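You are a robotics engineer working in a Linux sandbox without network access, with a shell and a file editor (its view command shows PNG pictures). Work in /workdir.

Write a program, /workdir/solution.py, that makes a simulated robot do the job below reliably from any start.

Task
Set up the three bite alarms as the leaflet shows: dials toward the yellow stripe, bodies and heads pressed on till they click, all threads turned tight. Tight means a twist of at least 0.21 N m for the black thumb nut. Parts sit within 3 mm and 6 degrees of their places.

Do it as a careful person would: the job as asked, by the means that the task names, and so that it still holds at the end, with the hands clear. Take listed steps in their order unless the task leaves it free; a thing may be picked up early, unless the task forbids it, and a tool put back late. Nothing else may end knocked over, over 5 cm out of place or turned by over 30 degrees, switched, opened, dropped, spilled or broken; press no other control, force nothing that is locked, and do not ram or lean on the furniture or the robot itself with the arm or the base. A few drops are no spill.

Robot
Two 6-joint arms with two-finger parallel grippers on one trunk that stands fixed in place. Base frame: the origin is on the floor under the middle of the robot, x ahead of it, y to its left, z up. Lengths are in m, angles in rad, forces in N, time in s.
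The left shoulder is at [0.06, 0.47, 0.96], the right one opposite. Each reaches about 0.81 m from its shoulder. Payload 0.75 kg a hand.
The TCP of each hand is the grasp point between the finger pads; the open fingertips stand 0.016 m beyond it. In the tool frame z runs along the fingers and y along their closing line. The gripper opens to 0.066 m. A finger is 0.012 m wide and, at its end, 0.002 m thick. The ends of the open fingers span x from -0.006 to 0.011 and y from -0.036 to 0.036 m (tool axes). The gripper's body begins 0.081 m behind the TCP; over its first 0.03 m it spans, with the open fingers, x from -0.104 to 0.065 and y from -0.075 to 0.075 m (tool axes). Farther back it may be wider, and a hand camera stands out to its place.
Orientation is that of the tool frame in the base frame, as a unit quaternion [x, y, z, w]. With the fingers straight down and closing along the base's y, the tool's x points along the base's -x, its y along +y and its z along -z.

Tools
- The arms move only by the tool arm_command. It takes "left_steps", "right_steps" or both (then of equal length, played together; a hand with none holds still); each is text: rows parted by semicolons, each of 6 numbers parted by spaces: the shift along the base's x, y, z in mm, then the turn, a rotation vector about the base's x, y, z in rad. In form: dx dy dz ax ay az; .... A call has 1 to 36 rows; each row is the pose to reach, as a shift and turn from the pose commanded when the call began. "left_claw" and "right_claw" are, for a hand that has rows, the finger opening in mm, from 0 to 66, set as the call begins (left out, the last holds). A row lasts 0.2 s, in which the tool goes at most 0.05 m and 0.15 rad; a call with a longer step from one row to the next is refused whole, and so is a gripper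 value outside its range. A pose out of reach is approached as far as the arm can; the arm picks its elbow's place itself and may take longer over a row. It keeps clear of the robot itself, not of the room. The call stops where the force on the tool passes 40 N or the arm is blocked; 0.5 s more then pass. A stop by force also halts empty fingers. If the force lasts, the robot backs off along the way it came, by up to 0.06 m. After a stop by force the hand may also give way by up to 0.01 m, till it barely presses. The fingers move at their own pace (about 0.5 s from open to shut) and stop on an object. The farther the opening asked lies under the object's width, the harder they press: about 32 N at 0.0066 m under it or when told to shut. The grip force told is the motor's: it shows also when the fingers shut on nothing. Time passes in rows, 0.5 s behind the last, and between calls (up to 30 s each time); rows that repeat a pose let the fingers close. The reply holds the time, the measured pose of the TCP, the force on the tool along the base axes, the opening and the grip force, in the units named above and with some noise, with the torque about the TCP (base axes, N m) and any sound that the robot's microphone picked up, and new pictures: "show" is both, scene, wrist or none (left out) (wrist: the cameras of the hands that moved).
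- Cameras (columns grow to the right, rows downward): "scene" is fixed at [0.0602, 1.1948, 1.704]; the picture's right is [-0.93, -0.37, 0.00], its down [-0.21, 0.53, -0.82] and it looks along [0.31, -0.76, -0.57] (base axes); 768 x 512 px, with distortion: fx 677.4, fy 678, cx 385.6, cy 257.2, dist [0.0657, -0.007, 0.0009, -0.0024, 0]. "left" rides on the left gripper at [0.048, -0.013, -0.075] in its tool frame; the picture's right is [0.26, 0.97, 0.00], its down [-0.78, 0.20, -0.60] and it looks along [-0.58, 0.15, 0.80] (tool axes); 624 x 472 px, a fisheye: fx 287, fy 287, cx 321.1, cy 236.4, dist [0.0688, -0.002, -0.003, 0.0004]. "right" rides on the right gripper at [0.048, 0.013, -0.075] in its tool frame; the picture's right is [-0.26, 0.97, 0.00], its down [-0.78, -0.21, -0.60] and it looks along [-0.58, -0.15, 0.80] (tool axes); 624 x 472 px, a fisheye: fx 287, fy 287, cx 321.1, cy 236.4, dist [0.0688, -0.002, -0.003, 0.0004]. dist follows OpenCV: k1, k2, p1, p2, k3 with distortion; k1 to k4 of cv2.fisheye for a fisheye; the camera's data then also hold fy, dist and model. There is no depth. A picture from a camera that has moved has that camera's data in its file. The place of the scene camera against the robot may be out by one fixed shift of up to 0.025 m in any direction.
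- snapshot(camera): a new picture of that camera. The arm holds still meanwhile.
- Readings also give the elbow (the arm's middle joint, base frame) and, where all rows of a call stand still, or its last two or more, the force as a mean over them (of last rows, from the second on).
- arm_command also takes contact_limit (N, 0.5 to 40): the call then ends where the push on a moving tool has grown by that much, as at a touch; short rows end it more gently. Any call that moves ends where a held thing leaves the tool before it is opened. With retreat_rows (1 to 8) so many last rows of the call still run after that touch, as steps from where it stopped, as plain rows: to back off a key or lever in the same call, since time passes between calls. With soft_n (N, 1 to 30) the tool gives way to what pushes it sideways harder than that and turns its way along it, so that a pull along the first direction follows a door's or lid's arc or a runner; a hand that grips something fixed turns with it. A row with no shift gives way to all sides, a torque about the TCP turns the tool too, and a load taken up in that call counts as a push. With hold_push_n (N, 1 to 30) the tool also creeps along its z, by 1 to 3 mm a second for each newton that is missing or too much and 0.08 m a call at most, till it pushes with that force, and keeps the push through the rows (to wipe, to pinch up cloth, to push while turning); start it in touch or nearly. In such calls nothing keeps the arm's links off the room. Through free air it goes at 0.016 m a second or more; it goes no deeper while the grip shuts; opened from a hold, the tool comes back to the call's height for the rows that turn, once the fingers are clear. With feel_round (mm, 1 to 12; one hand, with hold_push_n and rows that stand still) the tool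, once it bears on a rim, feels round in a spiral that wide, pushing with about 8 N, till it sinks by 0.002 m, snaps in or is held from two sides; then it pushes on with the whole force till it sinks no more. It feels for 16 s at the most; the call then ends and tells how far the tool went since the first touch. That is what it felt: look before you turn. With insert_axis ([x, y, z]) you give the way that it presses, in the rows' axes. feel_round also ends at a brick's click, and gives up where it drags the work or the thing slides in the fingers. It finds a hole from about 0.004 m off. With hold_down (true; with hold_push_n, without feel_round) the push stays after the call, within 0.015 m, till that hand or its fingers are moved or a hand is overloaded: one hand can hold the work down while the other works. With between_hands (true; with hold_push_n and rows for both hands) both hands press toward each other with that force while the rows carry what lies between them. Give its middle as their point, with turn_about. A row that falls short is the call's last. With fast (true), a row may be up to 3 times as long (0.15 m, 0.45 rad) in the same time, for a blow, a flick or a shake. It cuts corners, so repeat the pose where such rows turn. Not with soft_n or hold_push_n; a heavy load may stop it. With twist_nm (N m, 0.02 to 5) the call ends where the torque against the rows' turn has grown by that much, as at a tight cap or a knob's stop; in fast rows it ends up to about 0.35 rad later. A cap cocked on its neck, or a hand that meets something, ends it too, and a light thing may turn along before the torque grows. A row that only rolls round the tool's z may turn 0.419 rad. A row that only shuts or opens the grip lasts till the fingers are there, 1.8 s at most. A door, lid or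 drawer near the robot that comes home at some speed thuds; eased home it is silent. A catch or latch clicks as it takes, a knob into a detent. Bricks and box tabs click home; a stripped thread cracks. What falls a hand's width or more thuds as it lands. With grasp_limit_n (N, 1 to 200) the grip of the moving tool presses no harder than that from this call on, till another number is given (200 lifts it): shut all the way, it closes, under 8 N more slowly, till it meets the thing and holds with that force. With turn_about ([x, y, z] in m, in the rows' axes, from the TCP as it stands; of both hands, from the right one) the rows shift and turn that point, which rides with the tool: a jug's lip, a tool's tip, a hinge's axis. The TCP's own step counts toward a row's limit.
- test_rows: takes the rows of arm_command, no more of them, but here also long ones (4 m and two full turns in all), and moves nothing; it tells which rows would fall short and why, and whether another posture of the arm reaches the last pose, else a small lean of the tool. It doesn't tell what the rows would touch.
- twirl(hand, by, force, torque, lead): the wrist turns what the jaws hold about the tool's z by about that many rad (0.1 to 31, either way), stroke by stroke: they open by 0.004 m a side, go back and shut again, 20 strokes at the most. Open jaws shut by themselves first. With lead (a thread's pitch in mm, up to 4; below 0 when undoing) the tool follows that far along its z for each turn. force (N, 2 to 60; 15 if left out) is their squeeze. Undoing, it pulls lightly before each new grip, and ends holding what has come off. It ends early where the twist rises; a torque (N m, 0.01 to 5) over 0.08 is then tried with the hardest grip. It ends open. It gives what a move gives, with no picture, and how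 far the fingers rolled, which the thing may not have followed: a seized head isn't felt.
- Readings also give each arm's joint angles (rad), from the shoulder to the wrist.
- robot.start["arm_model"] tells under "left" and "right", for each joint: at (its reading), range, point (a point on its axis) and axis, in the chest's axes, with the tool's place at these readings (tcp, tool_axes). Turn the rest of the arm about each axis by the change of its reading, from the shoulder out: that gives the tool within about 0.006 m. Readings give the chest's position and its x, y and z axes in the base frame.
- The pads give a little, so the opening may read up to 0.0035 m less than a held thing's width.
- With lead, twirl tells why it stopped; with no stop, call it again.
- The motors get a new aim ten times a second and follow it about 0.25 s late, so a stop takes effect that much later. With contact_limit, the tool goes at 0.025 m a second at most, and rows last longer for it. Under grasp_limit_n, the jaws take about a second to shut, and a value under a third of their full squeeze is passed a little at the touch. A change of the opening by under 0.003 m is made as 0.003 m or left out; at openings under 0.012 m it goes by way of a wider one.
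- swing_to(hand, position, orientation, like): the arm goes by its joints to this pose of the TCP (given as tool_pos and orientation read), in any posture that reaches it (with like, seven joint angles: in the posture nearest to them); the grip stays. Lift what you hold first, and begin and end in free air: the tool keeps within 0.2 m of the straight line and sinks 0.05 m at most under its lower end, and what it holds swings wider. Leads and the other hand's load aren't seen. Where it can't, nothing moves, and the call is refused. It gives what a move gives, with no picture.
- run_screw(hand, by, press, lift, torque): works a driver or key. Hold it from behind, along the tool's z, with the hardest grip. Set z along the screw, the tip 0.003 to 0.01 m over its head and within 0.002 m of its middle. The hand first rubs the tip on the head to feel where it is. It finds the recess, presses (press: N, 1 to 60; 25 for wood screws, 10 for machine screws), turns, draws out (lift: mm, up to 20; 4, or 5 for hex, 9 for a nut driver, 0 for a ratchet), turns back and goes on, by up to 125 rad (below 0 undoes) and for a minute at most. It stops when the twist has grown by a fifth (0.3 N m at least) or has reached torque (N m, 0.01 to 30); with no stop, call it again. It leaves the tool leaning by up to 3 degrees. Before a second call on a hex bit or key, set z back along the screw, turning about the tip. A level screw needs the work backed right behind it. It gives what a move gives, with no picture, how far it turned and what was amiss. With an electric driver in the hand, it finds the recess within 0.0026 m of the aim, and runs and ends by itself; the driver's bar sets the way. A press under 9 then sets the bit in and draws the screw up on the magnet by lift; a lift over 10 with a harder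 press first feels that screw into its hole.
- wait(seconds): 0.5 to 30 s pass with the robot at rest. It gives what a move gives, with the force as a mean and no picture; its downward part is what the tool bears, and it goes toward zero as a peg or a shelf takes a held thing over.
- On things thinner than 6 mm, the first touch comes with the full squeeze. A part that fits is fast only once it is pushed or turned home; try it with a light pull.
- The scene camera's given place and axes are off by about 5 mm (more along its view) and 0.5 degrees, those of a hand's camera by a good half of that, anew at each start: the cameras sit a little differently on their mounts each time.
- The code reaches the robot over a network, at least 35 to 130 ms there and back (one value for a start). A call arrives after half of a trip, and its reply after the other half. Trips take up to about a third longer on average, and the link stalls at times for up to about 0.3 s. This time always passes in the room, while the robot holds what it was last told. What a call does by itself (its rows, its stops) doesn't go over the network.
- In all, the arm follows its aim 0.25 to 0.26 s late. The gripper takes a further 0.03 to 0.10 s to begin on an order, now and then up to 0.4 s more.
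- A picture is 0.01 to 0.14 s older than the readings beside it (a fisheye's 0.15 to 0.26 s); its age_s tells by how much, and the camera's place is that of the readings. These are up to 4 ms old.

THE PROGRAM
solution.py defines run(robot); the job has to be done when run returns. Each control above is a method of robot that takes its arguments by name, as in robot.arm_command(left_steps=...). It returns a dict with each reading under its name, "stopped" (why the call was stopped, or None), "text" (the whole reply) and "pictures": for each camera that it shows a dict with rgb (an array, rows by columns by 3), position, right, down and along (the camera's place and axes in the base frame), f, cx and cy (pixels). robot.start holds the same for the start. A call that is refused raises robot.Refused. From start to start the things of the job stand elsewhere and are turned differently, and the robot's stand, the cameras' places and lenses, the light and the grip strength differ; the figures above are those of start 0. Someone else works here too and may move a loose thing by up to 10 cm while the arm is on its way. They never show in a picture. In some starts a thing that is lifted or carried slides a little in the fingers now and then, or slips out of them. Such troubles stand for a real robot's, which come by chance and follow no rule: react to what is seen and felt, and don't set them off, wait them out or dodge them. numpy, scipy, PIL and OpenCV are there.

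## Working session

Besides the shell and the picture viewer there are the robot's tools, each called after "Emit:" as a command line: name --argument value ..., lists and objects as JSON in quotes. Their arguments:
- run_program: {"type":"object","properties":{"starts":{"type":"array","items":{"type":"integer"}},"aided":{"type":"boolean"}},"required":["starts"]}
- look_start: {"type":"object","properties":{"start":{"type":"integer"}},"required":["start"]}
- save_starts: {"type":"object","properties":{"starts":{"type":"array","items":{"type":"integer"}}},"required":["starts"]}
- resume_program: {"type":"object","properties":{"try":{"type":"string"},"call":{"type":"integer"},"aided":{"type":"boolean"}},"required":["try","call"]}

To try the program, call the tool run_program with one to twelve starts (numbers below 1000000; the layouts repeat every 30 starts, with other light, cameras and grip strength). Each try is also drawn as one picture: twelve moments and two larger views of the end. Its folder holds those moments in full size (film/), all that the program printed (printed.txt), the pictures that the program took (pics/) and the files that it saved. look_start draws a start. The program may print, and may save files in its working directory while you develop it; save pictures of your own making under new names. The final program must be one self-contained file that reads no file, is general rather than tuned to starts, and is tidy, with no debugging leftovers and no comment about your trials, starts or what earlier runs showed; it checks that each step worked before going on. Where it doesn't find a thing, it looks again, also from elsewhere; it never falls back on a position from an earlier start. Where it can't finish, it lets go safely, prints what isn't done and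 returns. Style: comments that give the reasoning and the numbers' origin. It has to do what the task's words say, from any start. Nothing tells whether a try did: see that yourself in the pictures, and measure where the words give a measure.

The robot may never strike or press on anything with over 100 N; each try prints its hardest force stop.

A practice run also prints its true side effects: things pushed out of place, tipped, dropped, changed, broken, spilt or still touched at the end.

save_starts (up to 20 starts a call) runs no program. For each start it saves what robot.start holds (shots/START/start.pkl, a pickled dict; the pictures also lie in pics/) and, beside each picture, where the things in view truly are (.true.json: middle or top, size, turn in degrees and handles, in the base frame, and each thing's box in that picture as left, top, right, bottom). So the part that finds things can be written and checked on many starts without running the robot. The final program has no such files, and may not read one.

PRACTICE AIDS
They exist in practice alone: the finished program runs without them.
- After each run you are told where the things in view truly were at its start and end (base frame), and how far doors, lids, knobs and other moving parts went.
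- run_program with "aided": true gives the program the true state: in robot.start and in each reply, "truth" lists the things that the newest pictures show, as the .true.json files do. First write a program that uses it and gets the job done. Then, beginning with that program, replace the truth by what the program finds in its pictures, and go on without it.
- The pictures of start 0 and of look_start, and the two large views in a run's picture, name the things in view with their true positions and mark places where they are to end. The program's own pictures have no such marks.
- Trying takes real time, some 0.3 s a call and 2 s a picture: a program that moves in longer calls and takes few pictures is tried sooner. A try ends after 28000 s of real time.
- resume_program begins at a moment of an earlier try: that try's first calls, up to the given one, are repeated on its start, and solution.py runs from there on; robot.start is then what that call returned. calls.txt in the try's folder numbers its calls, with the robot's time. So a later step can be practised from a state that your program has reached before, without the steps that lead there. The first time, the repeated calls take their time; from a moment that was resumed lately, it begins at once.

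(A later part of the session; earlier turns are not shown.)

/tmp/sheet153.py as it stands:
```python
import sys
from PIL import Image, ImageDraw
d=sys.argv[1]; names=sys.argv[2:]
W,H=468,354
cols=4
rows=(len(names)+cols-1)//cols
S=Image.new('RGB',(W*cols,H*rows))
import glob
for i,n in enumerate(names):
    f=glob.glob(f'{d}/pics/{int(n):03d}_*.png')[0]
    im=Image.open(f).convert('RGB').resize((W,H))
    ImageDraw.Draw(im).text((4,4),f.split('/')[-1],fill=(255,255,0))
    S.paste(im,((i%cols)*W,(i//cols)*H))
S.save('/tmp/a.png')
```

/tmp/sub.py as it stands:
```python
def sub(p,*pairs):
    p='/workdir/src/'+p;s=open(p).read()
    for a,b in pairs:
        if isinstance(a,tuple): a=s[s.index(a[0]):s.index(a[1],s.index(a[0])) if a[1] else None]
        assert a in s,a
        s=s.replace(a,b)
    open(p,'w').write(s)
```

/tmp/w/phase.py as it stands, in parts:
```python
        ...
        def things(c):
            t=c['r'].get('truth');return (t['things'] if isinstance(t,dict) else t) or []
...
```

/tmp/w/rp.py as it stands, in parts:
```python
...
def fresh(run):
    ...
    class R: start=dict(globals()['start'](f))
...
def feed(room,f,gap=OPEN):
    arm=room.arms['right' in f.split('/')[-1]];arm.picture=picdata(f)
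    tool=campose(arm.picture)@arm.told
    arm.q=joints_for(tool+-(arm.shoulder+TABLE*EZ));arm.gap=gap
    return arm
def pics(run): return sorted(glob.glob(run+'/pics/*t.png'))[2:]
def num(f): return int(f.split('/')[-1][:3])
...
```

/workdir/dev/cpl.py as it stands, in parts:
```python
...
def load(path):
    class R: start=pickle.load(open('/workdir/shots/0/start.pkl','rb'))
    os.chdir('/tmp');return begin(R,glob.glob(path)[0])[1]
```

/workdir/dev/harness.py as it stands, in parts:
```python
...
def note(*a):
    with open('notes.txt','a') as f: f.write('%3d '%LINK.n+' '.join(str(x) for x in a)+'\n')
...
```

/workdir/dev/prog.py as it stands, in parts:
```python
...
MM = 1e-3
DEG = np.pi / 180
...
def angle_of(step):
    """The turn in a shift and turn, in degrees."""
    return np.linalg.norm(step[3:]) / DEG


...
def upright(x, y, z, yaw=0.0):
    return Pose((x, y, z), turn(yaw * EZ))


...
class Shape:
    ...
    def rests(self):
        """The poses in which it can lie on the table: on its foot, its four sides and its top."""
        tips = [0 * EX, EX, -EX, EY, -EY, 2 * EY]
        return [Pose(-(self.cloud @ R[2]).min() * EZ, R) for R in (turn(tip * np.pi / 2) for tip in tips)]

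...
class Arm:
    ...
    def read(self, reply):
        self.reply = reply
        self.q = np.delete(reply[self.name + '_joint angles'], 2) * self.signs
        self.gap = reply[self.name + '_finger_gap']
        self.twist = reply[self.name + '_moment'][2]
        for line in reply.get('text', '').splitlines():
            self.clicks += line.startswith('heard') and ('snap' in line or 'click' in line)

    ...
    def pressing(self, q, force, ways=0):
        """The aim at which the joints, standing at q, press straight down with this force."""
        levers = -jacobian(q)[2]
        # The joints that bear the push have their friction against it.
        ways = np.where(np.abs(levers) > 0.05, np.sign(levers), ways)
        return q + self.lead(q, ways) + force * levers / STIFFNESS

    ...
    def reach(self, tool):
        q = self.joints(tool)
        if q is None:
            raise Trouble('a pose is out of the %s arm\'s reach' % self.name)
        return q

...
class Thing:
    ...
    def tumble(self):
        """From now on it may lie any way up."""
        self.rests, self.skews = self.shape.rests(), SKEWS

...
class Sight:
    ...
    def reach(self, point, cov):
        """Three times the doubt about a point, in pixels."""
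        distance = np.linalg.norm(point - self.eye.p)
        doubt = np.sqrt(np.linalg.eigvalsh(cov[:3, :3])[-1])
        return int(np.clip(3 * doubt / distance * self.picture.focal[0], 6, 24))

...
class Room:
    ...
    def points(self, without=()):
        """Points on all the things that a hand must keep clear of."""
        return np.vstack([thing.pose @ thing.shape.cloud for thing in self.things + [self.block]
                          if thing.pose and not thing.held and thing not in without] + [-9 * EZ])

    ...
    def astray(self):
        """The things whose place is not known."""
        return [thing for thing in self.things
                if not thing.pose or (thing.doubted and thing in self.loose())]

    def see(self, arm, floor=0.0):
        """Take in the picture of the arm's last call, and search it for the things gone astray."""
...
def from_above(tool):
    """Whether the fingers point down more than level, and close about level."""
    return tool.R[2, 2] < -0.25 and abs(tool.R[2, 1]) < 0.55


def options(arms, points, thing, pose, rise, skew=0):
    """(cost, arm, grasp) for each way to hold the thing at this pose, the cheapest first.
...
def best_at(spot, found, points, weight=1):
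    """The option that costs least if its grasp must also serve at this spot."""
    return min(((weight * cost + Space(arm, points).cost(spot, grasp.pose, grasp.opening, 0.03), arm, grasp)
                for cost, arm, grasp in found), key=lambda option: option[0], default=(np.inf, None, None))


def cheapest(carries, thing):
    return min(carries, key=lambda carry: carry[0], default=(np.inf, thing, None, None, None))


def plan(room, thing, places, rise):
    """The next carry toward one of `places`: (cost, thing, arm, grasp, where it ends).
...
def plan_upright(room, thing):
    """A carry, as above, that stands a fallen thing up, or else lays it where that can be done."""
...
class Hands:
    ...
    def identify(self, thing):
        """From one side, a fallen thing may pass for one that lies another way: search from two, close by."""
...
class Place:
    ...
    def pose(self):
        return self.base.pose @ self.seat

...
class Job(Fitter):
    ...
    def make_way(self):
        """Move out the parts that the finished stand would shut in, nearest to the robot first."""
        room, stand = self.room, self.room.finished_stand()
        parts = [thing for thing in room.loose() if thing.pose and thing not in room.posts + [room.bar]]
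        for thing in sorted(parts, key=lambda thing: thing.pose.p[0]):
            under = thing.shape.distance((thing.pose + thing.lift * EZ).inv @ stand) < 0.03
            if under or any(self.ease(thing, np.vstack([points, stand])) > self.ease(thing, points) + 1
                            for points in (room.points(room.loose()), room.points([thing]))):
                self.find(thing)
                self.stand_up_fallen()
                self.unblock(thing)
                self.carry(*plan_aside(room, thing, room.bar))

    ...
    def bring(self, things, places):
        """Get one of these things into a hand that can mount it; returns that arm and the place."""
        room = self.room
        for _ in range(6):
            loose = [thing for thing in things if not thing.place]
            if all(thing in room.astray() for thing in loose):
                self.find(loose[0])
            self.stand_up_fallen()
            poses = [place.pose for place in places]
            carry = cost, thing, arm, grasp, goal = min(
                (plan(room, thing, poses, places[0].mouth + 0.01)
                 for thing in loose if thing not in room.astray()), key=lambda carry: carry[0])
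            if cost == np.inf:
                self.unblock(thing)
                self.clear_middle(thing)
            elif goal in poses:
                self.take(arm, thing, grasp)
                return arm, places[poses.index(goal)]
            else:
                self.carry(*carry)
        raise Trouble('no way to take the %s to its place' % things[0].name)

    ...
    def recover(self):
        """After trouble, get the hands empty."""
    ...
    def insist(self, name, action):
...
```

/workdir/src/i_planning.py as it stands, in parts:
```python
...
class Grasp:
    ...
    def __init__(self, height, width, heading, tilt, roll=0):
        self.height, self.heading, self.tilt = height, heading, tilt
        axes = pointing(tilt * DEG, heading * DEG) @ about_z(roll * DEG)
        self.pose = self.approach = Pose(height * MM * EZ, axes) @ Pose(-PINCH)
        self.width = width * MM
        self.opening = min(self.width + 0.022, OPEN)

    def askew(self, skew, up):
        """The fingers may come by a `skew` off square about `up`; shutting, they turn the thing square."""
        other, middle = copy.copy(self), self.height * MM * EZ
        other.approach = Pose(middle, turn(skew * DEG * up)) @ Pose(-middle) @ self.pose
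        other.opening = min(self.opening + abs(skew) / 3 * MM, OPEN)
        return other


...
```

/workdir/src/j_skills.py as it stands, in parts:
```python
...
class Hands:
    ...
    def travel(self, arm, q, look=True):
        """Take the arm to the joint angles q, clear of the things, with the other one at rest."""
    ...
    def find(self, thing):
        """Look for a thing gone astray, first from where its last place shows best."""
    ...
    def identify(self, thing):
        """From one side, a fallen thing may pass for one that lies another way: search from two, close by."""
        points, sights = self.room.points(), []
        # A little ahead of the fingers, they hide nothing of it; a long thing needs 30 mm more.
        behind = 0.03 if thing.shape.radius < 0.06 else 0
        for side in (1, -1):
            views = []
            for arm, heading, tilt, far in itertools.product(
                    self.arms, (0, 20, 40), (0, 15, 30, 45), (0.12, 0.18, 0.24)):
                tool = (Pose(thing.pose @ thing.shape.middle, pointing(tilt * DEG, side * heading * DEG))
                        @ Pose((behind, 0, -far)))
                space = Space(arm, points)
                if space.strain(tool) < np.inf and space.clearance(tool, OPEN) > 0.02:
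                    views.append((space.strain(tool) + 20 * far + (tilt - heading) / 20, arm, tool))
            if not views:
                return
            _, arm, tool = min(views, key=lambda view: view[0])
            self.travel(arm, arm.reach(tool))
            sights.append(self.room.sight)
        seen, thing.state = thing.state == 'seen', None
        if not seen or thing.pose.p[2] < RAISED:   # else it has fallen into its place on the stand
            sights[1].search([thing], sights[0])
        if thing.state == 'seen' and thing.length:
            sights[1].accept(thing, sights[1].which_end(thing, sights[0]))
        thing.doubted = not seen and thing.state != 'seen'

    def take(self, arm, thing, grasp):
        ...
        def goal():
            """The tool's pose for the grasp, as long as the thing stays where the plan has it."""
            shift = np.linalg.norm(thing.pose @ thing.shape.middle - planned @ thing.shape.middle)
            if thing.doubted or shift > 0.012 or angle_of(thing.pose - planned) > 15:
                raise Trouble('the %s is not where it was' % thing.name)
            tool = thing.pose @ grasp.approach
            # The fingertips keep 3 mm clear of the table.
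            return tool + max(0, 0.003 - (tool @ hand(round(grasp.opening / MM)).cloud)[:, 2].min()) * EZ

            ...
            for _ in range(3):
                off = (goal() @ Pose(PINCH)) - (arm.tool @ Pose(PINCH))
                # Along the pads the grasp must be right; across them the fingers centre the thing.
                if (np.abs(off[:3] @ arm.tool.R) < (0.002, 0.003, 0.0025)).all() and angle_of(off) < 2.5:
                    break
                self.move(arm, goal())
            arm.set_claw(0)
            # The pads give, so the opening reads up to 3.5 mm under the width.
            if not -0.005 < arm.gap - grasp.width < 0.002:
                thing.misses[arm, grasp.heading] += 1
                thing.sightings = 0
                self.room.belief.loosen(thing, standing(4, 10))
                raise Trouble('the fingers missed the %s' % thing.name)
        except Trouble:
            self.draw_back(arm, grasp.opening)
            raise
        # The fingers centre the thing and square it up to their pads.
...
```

```bash
cd /workdir; cat > /tmp/e4.py <<'EOF'
from sub import sub
sub('j_skills.py',
("""            self.travel(arm, arm.reach(tool))
            sights.append(self.room.sight)
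""","""            self.travel(arm, arm.reach(tool))
            if not thing.pose:
                return   # it has turned out to be another thing
            sights.append(self.room.sight)
"""),
("""            shift = np.linalg.norm(thing.pose @ thing.shape.middle - planned @ thing.shape.middle)
            if thing.doubted or shift > 0.012 or angle_of(thing.pose - planned) > 15:
""","""            if (thing in self.room.astray() or angle_of(thing.pose - planned) > 15
                    or math.dist(thing.pose @ thing.shape.middle, planned @ thing.shape.middle) > 0.012):
"""))
sub('z_job.py',
("""            under = thing.shape""","""            if not thing.pose:
                self.find(thing)
            under = thing.shape"""),
("""            carry = cost, thing, arm, grasp, goal = min(
                (plan(room, thing, poses, places[0].mouth + 0.01)
                 for thing in loose if thing not in room.astray()), key=lambda carry: carry[0])
            if cost == np.inf:
""","""            plans = [plan(room, thing, poses, places[0].mouth + 0.01)
                     for thing in loose if thing not in room.astray()]
            if not plans:
                continue
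            carry = cost, thing, arm, grasp, goal = cheapest(plans, None)
            if cost == np.inf:
"""))
EOF
PYTHONPATH=/tmp python /tmp/e4.py && python dev/build.py && awk 'length>110' dev/prog.py
cat > /tmp/w/cov.py <<'EOF'
import sys;sys.path.insert(0,'/tmp/w')
from rp import *
run='/workdir/runs/050_start191';room=fresh(run)
for f in pics(run)[:10]: room.see(feed(room,f))
bat=max(room.batteries,key=lambda t:t.pose.p[0]);print(bat.pose.p)
for t in room.batteries+room.nuts:
    if t is not bat: t.pose=None
bat.tumble()
for k in (3,1):
  for yaw in range(0,360,20):
    rest=bat.rests[k];rest=rest+(rest.R@bat.shape.middle)*(-1,-1,0)
    bat.pose=upright(.698,-.329,0,yaw*DEG)@rest
    t0=time.time();c,_,arm,g,spot=plan_upright(room,bat)
    top=np.degrees(np.arctan2(bat.pose.R[1,2],bat.pose.R[0,2]))
    print(k,'top %4.0f'%top,'cost %.1f'%c,*( (g.heading,g.tilt,'w%.0f'%(g.width*1000),'skew %.0f'%angle_of(g.approach-g.pose),spot.p[:2].round(2),'lean %.1f'%spot.lean) if g else ()),'%.0fs'%(time.time()-t0),flush=True)
EOF
timeout 400 python /tmp/w/cov.py
```

```text
[ 0.74 -0.35  0.  ]
3 top    0 cost 31.7 50 90 w46 skew 28 [ 0.36 -0.39] lean 1.6 6s
3 top   20 cost 15.9 180 -130 w26 skew 14 [ 0.42 -0.23] lean 1.6 7s
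3 top   40 cost 10.7 180 -130 w26 skew 0 [ 0.42 -0.23] lean 1.6 3s
3 top   60 cost 12.8 180 -130 w26 skew 7 [ 0.42 -0.23] lean 1.6 6s
3 top   80 cost 18.6 0 140 w26 skew 21 [ 0.44 -0.17] lean 1.6 6s
3 top  100 cost 26.6 330 90 w46 skew 28 [ 0.36 -0.39] lean 1.6 4s
3 top  120 cost 17.2 320 90 w46 skew 14 [ 0.36 -0.39] lean 1.6 9s
3 top  140 cost 8.9 320 90 w46 skew 0 [ 0.36 -0.39] lean 1.6 5s
3 top  160 cost 17.8 320 90 w46 skew 14 [ 0.36 -0.39] lean 1.6 10s
3 top  180 cost 31.7 310 90 w46 skew 28 [ 0.37 -0.42] lean 1.6 5s
3 top -160 cost 10.1 180 -40 w26 skew 14 [ 0.38 -0.4 ] lean 0.0 7s
3 top -140 cost 3.9 180 -40 w26 skew 0 [ 0.38 -0.4 ] lean 0.0 6s
3 top -120 cost 5.2 180 -50 w26 skew 0 [ 0.38 -0.4 ] lean 0.0 5s
3 top -100 cost 12.4 180 -50 w26 skew 21 [ 0.38 -0.4 ] lean 0.0 10s
3 top  -80 cost 26.6 30 90 w46 skew 28 [ 0.38 -0.27] lean 1.6 4s
3 top  -60 cost 17.2 40 90 w46 skew 14 [ 0.37 -0.37] lean 1.6 10s
3 top  -40 cost 8.9 40 90 w46 skew 0 [ 0.37 -0.42] lean 1.6 5s
3 top  -20 cost 17.8 40 90 w46 skew 14 [ 0.37 -0.42] lean 1.6 9s
1 top  -90 cost 13.1 -90 50 w18 skew 28 [ 0.48 -0.3 ] lean 0.0 5s
1 top  -70 cost 21.1 310 90 w46 skew 21 [ 0.37 -0.37] lean 1.6 9s
1 top  -50 cost 9.0 310 90 w46 skew 0 [ 0.37 -0.37] lean 1.6 5s
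1 top  -30 cost 9.8 310 90 w46 skew 0 [ 0.37 -0.42] lean 1.6 5s
1 top  -10 cost 21.7 310 90 w46 skew 21 [ 0.37 -0.42] lean 1.6 9s
1 top   10 cost 15.3 90 -130 w18 skew 28 [ 0.42 -0.23] lean 1.6 5s
1 top   30 cost 11.9 90 -130 w18 skew 7 [ 0.42 -0.23] lean 1.6 6s
1 top   50 cost 9.5 90 -130 w18 skew 0 [ 0.42 -0.23] lean 1.6 3s
1 top   70 cost 13.5 -90 140 w18 skew 14 [ 0.44 -0.17] lean 1.6 6s
1 top   90 cost 17.3 90 -130 w18 skew 28 [ 0.42 -0.23] lean 1.6 3s
1 top  110 cost 21.1 230 90 w46 skew 21 [ 0.36 -0.39] lean 1.6 8s
1 top  130 cost 9.0 230 90 w46 skew 0 [ 0.36 -0.39] lean 1.6 5s
1 top  150 cost 9.8 230 90 w46 skew 0 [ 0.36 -0.39] lean 1.6 5s
1 top  170 cost 21.7 230 90 w46 skew 21 [ 0.36 -0.39] lean 1.6 9s
1 top -170 cost 10.8 90 -40 w18 skew 28 [ 0.38 -0.2 ] lean 0.0 2s
1 top -150 cost 5.8 90 -40 w18 skew 7 [ 0.38 -0.2 ] lean 0.0 10s
1 top -130 cost 3.7 90 -40 w18 skew 0 [ 0.38 -0.2 ] lean 0.0 6s
1 top -110 cost 7.5 90 -40 w18 skew 14 [ 0.38 -0.2 ] lean 0.0 10s
```

```bash
cd /workdir; cat > dev/lying.py <<'EOF'
"""Practice only: lays a battery down and takes it again in the new ways."""
import numpy as np, harness, prog
from prog import *
from harness import note
def carry(H,bat,ok,skew,spots):
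    room=H.room;points=room.points([bat])
    takes=[o for o in options(room.arms,points,bat,bat.pose,bat.lift,skew) if ok(o[2])]
    plans=[]
    for spot in spots:
        fit=[o for o in takes if from_above(spot@o[2].pose)][:10]
        c,arm,g=best_at(spot,fit,points);plans.append((c,bat,arm,g,spot))
    p=cheapest(plans,bat);note('TEST skew',skew,'cost %.1f'%p[0],p[3] and p[3].width)
    try: H.carry(*p)
    except Trouble as t: note('TROUBLE',t);H.recover()
    bat.tumble()
    for _ in range(3):
        if bat.pose: H.identify(bat)
        if bat not in room.astray(): break
        H.find(bat)
def work(H):
    room=H.room;H.insist('survey',H.survey)
    bat=min(room.batteries,key=lambda t:t.pose.p[0]);rests=bat.shape.rests()
    def spots(xy,yaws=range(0,360,15)): return [upright(*xy,0,y*DEG)@(r+(r.R@bat.shape.middle)*(-1,-1,0)) for r in rests[3:5] for y in yaws]
    near,far=(0.38,-0.45),(0.69,-0.44)
    cross=lambda g:g.width<.03;ends=lambda g:g.width>.04
    carry(H,bat,cross,0,spots(near,(50,-50,130,-130)))
    carry(H,bat,ends,0,spots(far,(50,-50,130,-130,70,-70,110,-110)))
    carry(H,bat,ends,14,spots(near,(50,-50,130,-130)))
    carry(H,bat,ends,-28,spots(near,(50,-50,130,-130)))
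    carry(H,bat,cross,21,spots(near,(50,-50,130,-130)))
    carry(H,bat,cross,-14,spots(far,(20,-20,160,-160)))
    H.insist('standing',H.stand_up_fallen)
def main(robot):
    Job.work=work;harness.main(robot)
EOF
cat > solution.py <<'EOF'
import sys;sys.path.insert(0,'/workdir/dev')
import lying
def run(robot): lying.main(robot)
EOF
```

```text
(no output)
```

Emit:
run_program --starts '[13,15]' --aided true

```text
start 13: the program ran to its end; ended at 334 s after 90 calls; force stops 0; side effects: none; picture: runs/053_start13/film.png
truly, at the start (base frame, m): square post middle [0.61, -0.168, 0.81], turned -90.0 degrees; square post middle [0.61, -0.232, 0.81], turned -90.0 degrees; buzz bar middle [0.499, 0.094, 0.754], turned -99.0 degrees; alarm battery middle [0.422, -0.352, 0.764], turned -92.0 degrees; alarm battery middle [0.548, -0.264, 0.764], turned -73.0 degrees; alarm battery middle [0.481, -0.345, 0.764], turned -114.0 degrees; black thumb nut middle [0.419, -0.094, 0.748], turned -77.0 degrees; black thumb nut middle [0.413, -0.217, 0.748], turned -108.0 degrees; red alarm body middle [0.388, 0.327, 0.773], turned -100.0 degrees; red alarm head middle [0.475, 0.415, 0.77], turned -127.0 degrees; green alarm body middle [0.389, 0.426, 0.773], turned -97.0 degrees; green alarm head middle [0.525, 0.317, 0.77], turned -117.0 degrees; blue alarm body middle [0.426, 0.264, 0.773], turned -86.0 degrees; blue alarm head middle [0.539, 0.431, 0.77], turned -89.0 degrees
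truly, at the end (base frame, m): square post middle [0.61, -0.168, 0.81], turned -90.0 degrees; square post middle [0.61, -0.232, 0.81], turned -90.0 degrees; buzz bar middle [0.499, 0.094, 0.754], turned -99.0 degrees; alarm battery middle [0.477, -0.156, 0.764], turned 90.0 degrees; alarm battery middle [0.548, -0.264, 0.764], turned -73.0 degrees; alarm battery middle [0.481, -0.345, 0.764], turned -114.0 degrees; black thumb nut middle [0.419, -0.094, 0.748], turned -77.0 degrees; black thumb nut middle [0.413, -0.217, 0.748], turned -108.0 degrees; red alarm body middle [0.388, 0.327, 0.773], turned -100.0 degrees; red alarm head middle [0.475, 0.415, 0.77], turned -127.0 degrees; green alarm body middle [0.389, 0.426, 0.773], turned -97.0 degrees; green alarm head middle [0.525, 0.317, 0.77], turned -117.0 degrees; blue alarm body middle [0.426, 0.264, 0.773], turned -86.0 degrees; blue alarm head middle [0.539, 0.431, 0.77], turned -89.0 degrees

start 15: the program ran to its end; ended at 322 s after 92 calls; force stops 0; side effects: none; picture: runs/053_start15/film.png
truly, at the start (base frame, m): square post middle [0.61, -0.168, 0.81], turned -90.0 degrees; square post middle [0.61, -0.232, 0.81], turned -90.0 degrees; buzz bar middle [0.464, 0.109, 0.754], turned -91.0 degrees; alarm battery middle [0.378, -0.241, 0.764], turned -87.0 degrees; alarm battery middle [0.554, -0.215, 0.764], turned -96.0 degrees; alarm battery middle [0.594, -0.341, 0.764], turned -84.0 degrees; black thumb nut middle [0.472, -0.164, 0.748], turned -80.0 degrees; black thumb nut middle [0.359, -0.131, 0.748], turned -102.0 degrees; red alarm body middle [0.403, 0.373, 0.773], turned -100.0 degrees; red alarm head middle [0.483, 0.434, 0.77], turned -117.0 degrees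; green alarm body middle [0.517, 0.568, 0.773], turned -96.0 degrees; green alarm head middle [0.624, 0.279, 0.77], turned -82.0 degrees; blue alarm body middle [0.336, 0.238, 0.773], turned -68.0 degrees; blue alarm head middle [0.496, 0.337, 0.77], turned -54.0 degrees
truly, at the end (base frame, m): square post middle [0.61, -0.168, 0.81], turned -90.0 degrees; square post middle [0.61, -0.232, 0.81], turned -90.0 degrees; buzz bar middle [0.464, 0.109, 0.754], turned -91.0 degrees; alarm battery middle [0.477, -0.248, 0.764], turned 61.0 degrees; alarm battery middle [0.554, -0.215, 0.764], turned -96.0 degrees; black thumb nut middle [0.472, -0.164, 0.748], turned -80.0 degrees; black thumb nut middle [0.359, -0.131, 0.748], turned -102.0 degrees; red alarm body middle [0.403, 0.373, 0.773], turned -100.0 degrees; red alarm head middle [0.483, 0.434, 0.77], turned -117.0 degrees; green alarm body middle [0.517, 0.568, 0.773], turned -96.0 degrees; green alarm head middle [0.624, 0.279, 0.77], turned -82.0 degrees; blue alarm body middle [0.336, 0.238, 0.773], turned -68.0 degrees; blue alarm head middle [0.496, 0.337, 0.77], turned -54.0 degrees
```

```bash
cd /workdir; cp dev/prog.py solution.py; for d in runs/051_*; do echo $d; grep -v "ORIENT" $d/notes.txt | cut -c1-170; done
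```

```text
runs/051_*grep: runs/051_*/notes.txt: No such file or directory
```

```bash
cd /workdir; ls runs | tail -5; for d in runs/053_*; do echo $d; grep -v "ORIENT" $d/notes.txt | cut -c1-170; done
```

```text
050_start197
050_start198
050_start199
053_start13
053_start15
runs/053_start13
  2 == survey clock 4 real 5 wait 4
  4   MOVED red body [373.  338.3  -0. ] [14.6  2.  -0.   0.  -0.  -2. ] 0.72
  4   MOVED blue body [414.1 276.5  -0.1] [12.3  0.2  0.   0.  -0.  -2.4] 0.69
  4   MOVED green head [511.2 333.8  -0. ] [14.4 -3.1 -0.   0.  -0.  -1.9] 0.76
 11 TEST skew 0 cost 2.7 0.0262
 11 take battery right 180 50 38 [ 428. -346.    0.]
 16   doubt battery 0.15
 16   took gap 25.4 [ 0.  -0.5 -2.3  0.6 -0.3 -0.9] m0.92
 18   SLID [0. 0. 0. 0. 0. 0.] gap 25.4 missed 0.20
 19   SLID [0. 0. 0. 0. 0. 0.] gap 25.4 missed 0.16
 20   SLID [0. 0. 0. 0. 0. 0.] gap 25.4 missed 0.14
 21   SLID [0. 0. 0. 0. 0. 0.] gap 25.4 missed 0.17
 23   doubt battery 0.12
 23   put [ 365. -432.    9.] [ -4.2  -0.   -8.6 -68.6 -58.2   0.5] missed 0.12
 25 FOUND battery [ 374. -447.   11.] up [ 1.  -0.   0.1] z [ 0.7 -0.8  0.1] m0.71 seen False ([0.368, -0.453, 0.749], 40.0, 90)
 25 TEST skew 0 cost 3.8 0.0465
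 25 take battery right 160 90 24 [ 358. -429.    9.]
 31   took gap 47.5 [-1.9 -0.5  2.1 -1.8 -0.4 -0.5] m0.90
 35   put [ 682. -463.    9.] [ 0.8 -0.3  0.7 -1.9  0.1 -0.1] seen 0.81
 37 FOUND battery [ 691. -440.    9.] up [1. 0. 0.] z [0.3 0.9 0. ] m0.86 seen False ([0.686, -0.449, 0.749], 159.0, 90)
 37 TEST skew 14 cost 10.4 0.0465
 37 take battery right 150 90 24 [ 683. -463.    9.]
 43 TROUBLE the fingers missed the battery
 45 FOUND battery [ 691. -439.    9.] up [1. 0. 0.] z [0.3 0.9 0. ] m0.86 seen False ([0.685, -0.448, 0.749], 160.0, 90)
 45 TEST skew -28 cost 21.0 0.0465
 45 take battery right 150 90 24 [ 683. -462.    9.]
 50 TROUBLE the fingers missed the battery
 52 FOUND battery [ 695. -437.    9.] up [1. 0. 0.] z [0.3 1.  0. ] m0.86 seen False ([0.691, -0.446, 0.749], 162.0, 90)
 52 TEST skew 21 cost inf None
 52 TROUBLE no way to take the battery
 54 FOUND battery [ 696. -437.    9.] up [-1. -0.  0.] z [0.3 1.  0. ] m0.84 seen False ([0.691, -0.446, 0.749], 162.0, 90)
 54 TEST skew -14 cost 13.7 0.0262
 54 take battery right 180 -130 38 [ 689. -460.    9.]
 58   SLID [-1.1  0.  -1.5  2.7  0.4 -4.2] gap 26.0 seen 0.89
 58   took gap 26.0 [-4.6  3.5  1.3  2.7  0.1 -4.2] m0.89
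 63   put [ 667. -432.    9.] [ 0.4  0.5 -0.2 -0.7  0.5 -0.4] seen 0.87
 65 FOUND battery [ 690. -439.    9.] up [ 1.  0. -0.] z [ 0.9 -0.3 -0. ] m0.82 seen False ([0.685, -0.446, 0.749], 70.0, 90)
 65 == standing clock 232 real 316 wait 272
 67 FOUND battery [ 690. -438.   10.] up [ 1.  0. -0.] z [ 0.9 -0.3 -0. ] m0.81 seen False ([0.685, -0.446, 0.749], 70.0, 90)
 67 take battery right 0 -130 38 [ 667. -430.   10.]
 71   took gap 25.4 [-1.3  0.3  0.9  0.1 -0.  -0.3] m0.88
 76   put [ 392. -371.    9.] [-4.3 -0.7  0.   0.  -0.   0.1] missed 0.33
 78 FOUND battery [ 374. -350.   11.] up [ 1. -0.  0.] z [-0.5  0.9  0. ] m0.83 seen False ([0.37, -0.356, 0.749], -151.0, 90)
 78 take battery right 180 50 38 [ 386. -371.   10.]
 83   took gap 25.7 [-2.1  0.5  2.7 -0.8 -0.1  0.3] m0.90
 87   put [ 480. -150.    0.] [ 0.8  0.   0.9 -0.6 -1.   0.1] seen 0.90
 89 FOUND battery [ 481. -149.   25.] up [-0. -0.  1.] z [0. 0. 1.] m0.56 seen False ([0.477, -0.156, 0.764], 90.0, 0)
 89 == withdrawing clock 329 real 455 wait 388
 90 == end clock 334 real 460 wait 393
runs/053_start15
  2 == survey clock 4 real 4 wait 4
 13 TEST skew 0 cost 1.9 0.0262
 13 take battery right 180 50 38 [ 379. -241.    0.]
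 19   took gap 25.2 [ 0.1  0.1 -2.6  0.2  0.3  0.1] m0.85
 26   doubt battery 0.22
 26   put [ 365. -432.    9.] [ -2.    0.4  -8.6 -69.4 -57.3  -0.8] missed 0.22
 28 FOUND battery [ 379. -449.   10.] up [-1. -0. -0.] z [ 0.6 -0.8 -0. ] m0.86 seen False ([0.377, -0.448, 0.749], 39.0, 90)
 28 TEST skew 0 cost 2.7 0.0465
 28 take battery right 330 90 24 [ 364. -431.   10.]
 33   took gap 47.6 [-1.4 -0.3  0.3  0.3 -0.7  0.5] m0.83
 40   put [ 698. -463.    9.] [ 4.4 -0.6  2.2  0.4 -0.7  0.3] seen 0.89
 42 FOUND battery [ 694. -441.   10.] up [ 1. -0. -0.] z [-0.3  0.9 -0. ] m0.77 seen False ([0.692, -0.439, 0.749], -160.0, 90)
 42 TEST skew 14 cost 11.5 0.0465
 42 take battery right 140 90 24 [ 702. -463.   10.]
 48 TROUBLE the fingers missed the battery
 50 FOUND battery [ 693. -440.   10.] up [ 1. -0. -0.] z [-0.4  0.9 -0. ] m0.78 seen False ([0.692, -0.438, 0.749], -159.0, 90)
 50 TEST skew -28 cost 20.8 0.0465
 50 take battery right 160 90 24 [ 702. -462.   10.]
 55 TROUBLE the fingers missed the battery
 57 FOUND battery [ 694. -437.   10.] up [ 1. -0. -0.] z [-0.4  0.9 -0. ] m0.79 seen False ([0.693, -0.436, 0.749], -158.0, 90)
 57 TEST skew 21 cost 13.2 0.0262
 57 take battery right 0 -60 38 [ 703. -460.   10.]
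 61   SLID [-5.6  0.2  3.  -1.7  0.1 -1.6] gap 25.2 seen 0.69
 61   took gap 25.2 [-3.8  1.7  5.3 -1.7  0.2 -1.6] m0.69
 65   put [ 365. -468.    9.] [-3.8 -1.5  1.1 -0.1  0.3 -0.9] seen 0.72
 67 FOUND battery [ 376. -452.    9.] up [-1.  0.  0.] z [0.7 0.8 0. ] m0.86 seen False ([0.374, -0.451, 0.749], 139.0, 90)
 67 TEST skew -14 cost 6.4 0.0262
 67 take battery right 0 60 38 [ 361. -470.    9.]
 72   SLID [ 3.9  0.2  1.1  0.2 -0.2  1. ] gap 25.2 seen 0.69
 72   took gap 25.2 [ 0.7  0.7  3.   0.2 -0.2  1. ] m0.69
 77   put [ 713. -432.    9.] [ 1.8 -1.1  1.3 -0.4  0.5 -1. ] seen 0.85
 79 FOUND battery [ 692. -441.   10.] up [-1.  0.  0.] z [-0.9 -0.3  0. ] m0.91 seen False ([0.691, -0.439, 0.749], -71.0, 90)
 79 == standing clock 268 real 361 wait 315
 81 FOUND battery [ 691. -441.    9.] up [ 1. -0.  0.] z [-0.9 -0.3  0. ] m0.90 seen False ([0.691, -0.439, 0.749], -71.0, 90)
 81 take battery right 180 60 38 [ 714. -433.    9.]
 85   took gap 25.2 [-2.  -0.9  2.1  1.6  1.2 -0.8] m0.87
 89   put [ 480. -250.    0.] [-1.5  0.6  0.7 -0.4 -1.1  0.7] seen 0.90
 91 FOUND battery [ 479. -250.   24.] up [-0.1  0.   1. ] z [ 0. -0.  1.] m0.67 seen False ([0.477, -0.248, 0.764], 61.0, 0)
 91 == withdrawing clock 318 real 433 wait 377
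 92 == end clock 322 real 437 wait 381
```

```bash
cd /workdir; cat > /tmp/w/reg.py <<'EOF'
import sys;sys.path.insert(0,'/tmp/w')
from rp import *
for n in map(int,sys.argv[1:]):
    run=glob.glob(f'/workdir/runs/0[45]0_start{n}')[0];room=fresh(run)
    T=[x for c in('scene','left','right') for x in (lambda j:j['things'] if isinstance(j,dict) else j)(json.load(open(f'/workdir/shots/{n}/pics/000_{c}.true.json')))]
    for f in pics(run)[:14]:
        room.see(feed(room,f))
        if all(t.pose and t.sightings>=2 for t in room.things) or (num(f)>=18 and all(t.pose for t in room.things)): break
    out=[]
    for t in room.things[1:]:
        if not t.pose: out.append('MISSING '+t.name);continue
        c=[x for x in T if all(w in x['name'] for w in t.name.split())]
        e=min([np.linalg.norm((t.pose@t.shape.middle)[:2]-x['centre'][:2]) for x in c],default=0)
        if e>.02: out.append('%s %s off %.0f'%(t.name,(t.pose.p[:2]*1000).round(),e*1000))
    print(n,num(f),out,flush=True)
EOF
export OMP_NUM_THREADS=1 OPENBLAS_NUM_THREADS=1; (timeout 330 python /tmp/w/reg.py 190 191 192 193 194 195 196 197 199 & timeout 330 python /tmp/w/reg.py 150 151 152 153 154 155 156 157 158 159; wait)
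```

```text
150 23 ['battery [ 621. -389.] off 113']
190 19 []
151 18 []
191 20 []
152 18 []
192 18 []
153 18 []
193 18 []
154 18 []
194 18 []
155 18 []
195 18 []
156 18 []
196 18 []
157 18 []
197 18 []
158 18 []
159 20 []
199 18 []
```

```bash
cd /workdir; python - <<'EOF'
import pickle,json,sys
sys.path.insert(0,'dev');import prog
for r,ns in(('053_start13',(39,40,41,46,47,48)),('053_start15',(44,45,46,51,52,53))):
    C=pickle.load(open(f'runs/{r}/log.pkl','rb'))['calls']
    print([(c['n'],c['k'].get('right_claw'),round(c['r']['right_finger_gap']*1000,1),c['r']['right_grasp_force']) for c in C if c['n'] in ns])
for c in('scene','left','right'):
    j=json.load(open(f'shots/150/pics/000_{c}.true.json'));j=j['things'] if isinstance(j,dict) else j
    print(c,[x['centre'] for x in j if 'battery' in x['name']])
EOF
ls runs/040_start150/pics | grep png | head -18 | tr '\n' ' '; python /tmp/sheet153.py runs/040_start150 $(ls runs/040_start150/pics | grep right.png | sed -n 4,7p | cut -c1-3)
```

```text
[(39, 66.0, 65.5, 0.1), (40, None, 65.5, 0.1), (41, 0.0, 50.7, 33.4), (46, 66.0, 65.7, 0.1), (47, 66.0, 65.7, 0.1), (48, 0.0, 51.3, 33.0)]
[(44, 66.0, 65.6, 0.1), (45, None, 65.6, 0.2), (46, 0.0, 50.8, 33.2), (51, 66.0, 65.6, 0.0), (52, 66.0, 65.6, 0.1), (53, 0.0, 50.8, 32.8)]
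scene [[0.384, -0.256, 0.764], [0.646, -0.279, 0.764]]
left [[0.384, -0.256, 0.764], [0.646, -0.279, 0.764]]
right [[0.384, -0.256, 0.764], [0.646, -0.279, 0.764]]
000_left.png 000_right.png 000_scene.png 003_left.png 005_left.png 007_left.png 009_left.png 010_left.png 013_right.png 015_right.png 017_right.png 018_right.png 020_right.png 021_right.png 023_right.png 026_left.png 027_left.png 030_left.png 
```

View /tmp/a.png

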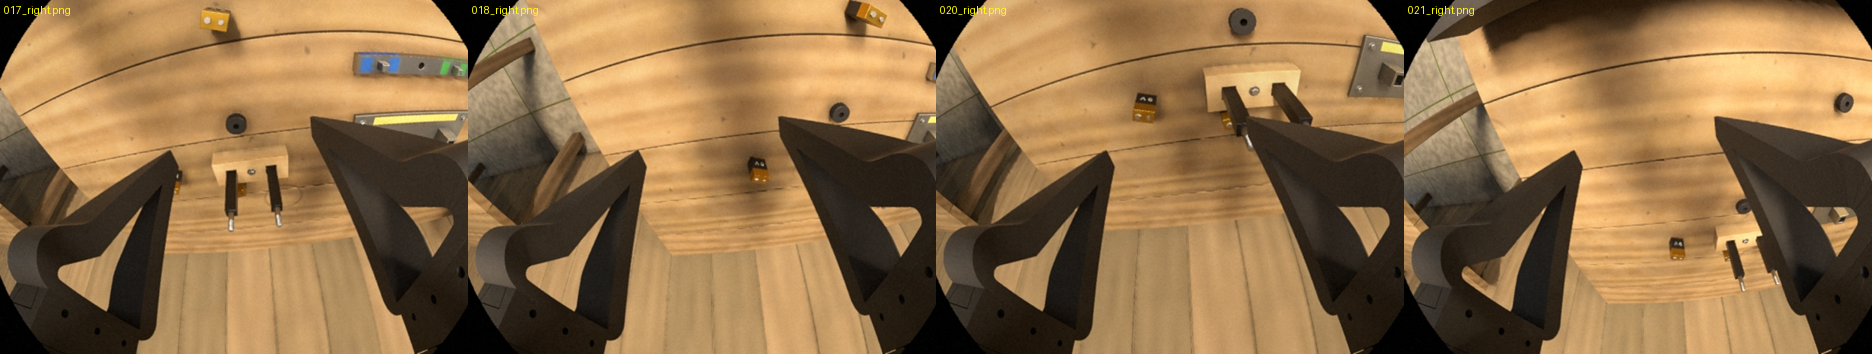

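```bash
cd /workdir; cat > /tmp/e5.py <<'EOF'
from sub import sub
sub('i_planning.py',
("""        self.width = width * MM
""","""        self.width, self.slack = width * MM, 0.002   # the grip may read this much wider
"""),
("""        return other
""","""        if up[2] < 0.5:
            other.slack = 0.007   # a lying thing may also be carried jammed; it is looked at anew afterward
        return other
"""))
sub('j_skills.py',("arm.gap - grasp.width < 0.002:","arm.gap - grasp.width < grasp.slack:"))
EOF
PYTHONPATH=/tmp python /tmp/e5.py && python dev/build.py && awk 'length>110' dev/prog.py
python - <<'EOF'
s=open('/workdir/dev/lying.py').read()
a=s.index("    carry(H,bat,ends,0,");b=s.index("    H.insist('standing'")
s=s[:a]+"""    carry(H,bat,ends,14,spots(far,(50,-50,130,-130,70,-70,110,-110)))
    carry(H,bat,ends,-28,spots(near,(50,-50,130,-130)))
"""+s[b:]
open('/workdir/dev/lying.py','w').write(s)
EOF
cat > solution.py <<'EOF'
import sys;sys.path.insert(0,'/workdir/dev')
import lying
def run(robot): lying.main(robot)
EOF
```

```text
(no output)
```

Emit:
run_program --starts '[15]' --aided true

```text
start 15: the program ran to its end; ended at 238 s after 66 calls; force stops 0; side effects: none; picture: runs/054_start15/film.png
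truly, at the start (base frame, m): square post middle [0.61, -0.168, 0.81], turned -90.0 degrees; square post middle [0.61, -0.232, 0.81], turned -90.0 degrees; buzz bar middle [0.464, 0.109, 0.754], turned -91.0 degrees; alarm battery middle [0.378, -0.241, 0.764], turned -87.0 degrees; alarm battery middle [0.554, -0.215, 0.764], turned -96.0 degrees; alarm battery middle [0.594, -0.341, 0.764], turned -84.0 degrees; black thumb nut middle [0.472, -0.164, 0.748], turned -80.0 degrees; black thumb nut middle [0.359, -0.131, 0.748], turned -102.0 degrees; red alarm body middle [0.403, 0.373, 0.773], turned -100.0 degrees; red alarm head middle [0.483, 0.434, 0.77], turned -117.0 degrees; green alarm body middle [0.517, 0.568, 0.773], turned -96.0 degrees; green alarm head middle [0.624, 0.279, 0.77], turned -82.0 degrees; blue alarm body middle [0.336, 0.238, 0.773], turned -68.0 degrees; blue alarm head middle [0.496, 0.337, 0.77], turned -54.0 degrees
truly, at the end (base frame, m): square post middle [0.61, -0.168, 0.81], turned -90.0 degrees; square post middle [0.61, -0.232, 0.81], turned -90.0 degrees; buzz bar middle [0.464, 0.109, 0.754], turned -91.0 degrees; alarm battery middle [0.378, -0.399, 0.764], turned -90.0 degrees; alarm battery middle [0.554, -0.215, 0.764], turned -96.0 degrees; black thumb nut middle [0.472, -0.164, 0.748], turned -80.0 degrees; black thumb nut middle [0.359, -0.131, 0.748], turned -102.0 degrees; red alarm body middle [0.403, 0.373, 0.773], turned -100.0 degrees; red alarm head middle [0.483, 0.434, 0.77], turned -117.0 degrees; green alarm body middle [0.517, 0.568, 0.773], turned -96.0 degrees; green alarm head middle [0.624, 0.279, 0.77], turned -82.0 degrees; blue alarm body middle [0.336, 0.238, 0.773], turned -68.0 degrees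; blue alarm head middle [0.496, 0.337, 0.77], turned -54.0 degrees
```

```bash
cd /workdir; cp dev/prog.py solution.py; d=$(ls -d runs/05[4-9]_start15 | tail -1); grep -v "ORIENT" $d/notes.txt | cut -c1-170
```

```text
  2 == survey clock 4 real 4 wait 4
 13 TEST skew 0 cost 1.9 0.0262
 13 take battery right 180 50 38 [ 379. -242.    0.]
 19   took gap 25.2 [-0.1 -0.  -2.   0.2  0.1 -0. ] m0.85
 26   doubt battery 0.21
 26   put [ 365. -432.    9.] [ -3.6   0.9  -8.6 -69.3 -57.4  -0.6] missed 0.21
 28 FOUND battery [ 377. -447.   10.] up [ 1.   0.1 -0. ] z [ 0.6 -0.8 -0. ] m0.61 seen False ([0.375, -0.448, 0.749], 40.0, 90)
 28 TEST skew 14 cost 11.0 0.0465
 28 take battery right 150 90 24 [ 364. -428.   10.]
 33   SLID [ 0.1 -0.2  0.3 -7.7  0.3 11. ] gap 50.8 seen 0.84
 33   took gap 50.8 [-6.2 -1.2 -3.2 -7.7  0.4 11. ] m0.84
 39   put [ 698. -463.    9.] [ 4.5  1.6  1.8 -0.7  1.4  0.6] seen 0.89
 41 FOUND battery [ 694. -438.   10.] up [-1.  0. -0.] z [-0.3  0.9 -0. ] m0.79 seen False ([0.692, -0.436, 0.749], -159.0, 90)
 41 TEST skew -28 cost 20.3 0.0465
 41 take battery right 330 90 24 [ 702. -461.   10.]
 45   SLID [0. 0. 0. 0. 0. 0.] gap 51.2 missed 0.14
 45   took gap 51.2 [-2.   0.   1.4  0.   0.1  0. ] m0.14
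 47   SLID [0. 0. 0. 0. 0. 0.] gap 51.2 missed 0.17
 48   SLID [0. 0. 0. 0. 0. 0.] gap 51.2 missed 0.18
 50   put [ 395. -432.    9.] [-14.9   2.7   1.1   0.3  -1.9  29.1] seen 0.69
 52 FOUND battery [ 376. -453.    9.] up [1.  0.1 0. ] z [-0.2 -1.   0. ] m0.82 seen False ([0.375, -0.45, 0.749], -11.0, 90)
 52 == standing clock 185 real 259 wait 222
 54 FOUND battery [ 376. -453.    9.] up [1.  0.1 0. ] z [-0.2 -1.   0. ] m0.81 seen False ([0.375, -0.45, 0.749], -11.0, 90)
 54 take battery right 0 -50 38 [ 380. -429.    9.]
 59   took gap 25.2 [ 0.7 -0.8  2.3  1.4 -0.6  0.5] m0.54
 60   SLID [0. 0. 0. 0. 0. 0.] gap 25.2 missed 0.26
 61   SLID [0. 0. 0. 0. 0. 0.] gap 25.2 missed 0.07
 63   put [ 380. -400.    0.] [ 8.   2.2  0.4  4.  10.2 -2.4] seen 0.55
 65 FOUND battery [ 379. -401.   24.] up [-0.  0.  1.] z [ 0. -0.  1.] m0.64 seen False ([0.378, -0.399, 0.764], -90.0, 0)
 65 == withdrawing clock 234 real 331 wait 281
 66 == end clock 238 real 334 wait 284
```

```bash
cd /workdir; cmp dev/prog.py solution.py && cp solution.py /tmp/solution_055.py; rm -rf /tmp/src_055; cp -r src /tmp/src_055; grep -n "open(\|pickle\|truth\|sys\.\|^import" solution.py
```

```text
12:import collections
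13:import contextlib
14:import copy
15:import functools
16:import itertools
17:import math
19:import cv2
20:import numpy as np
```

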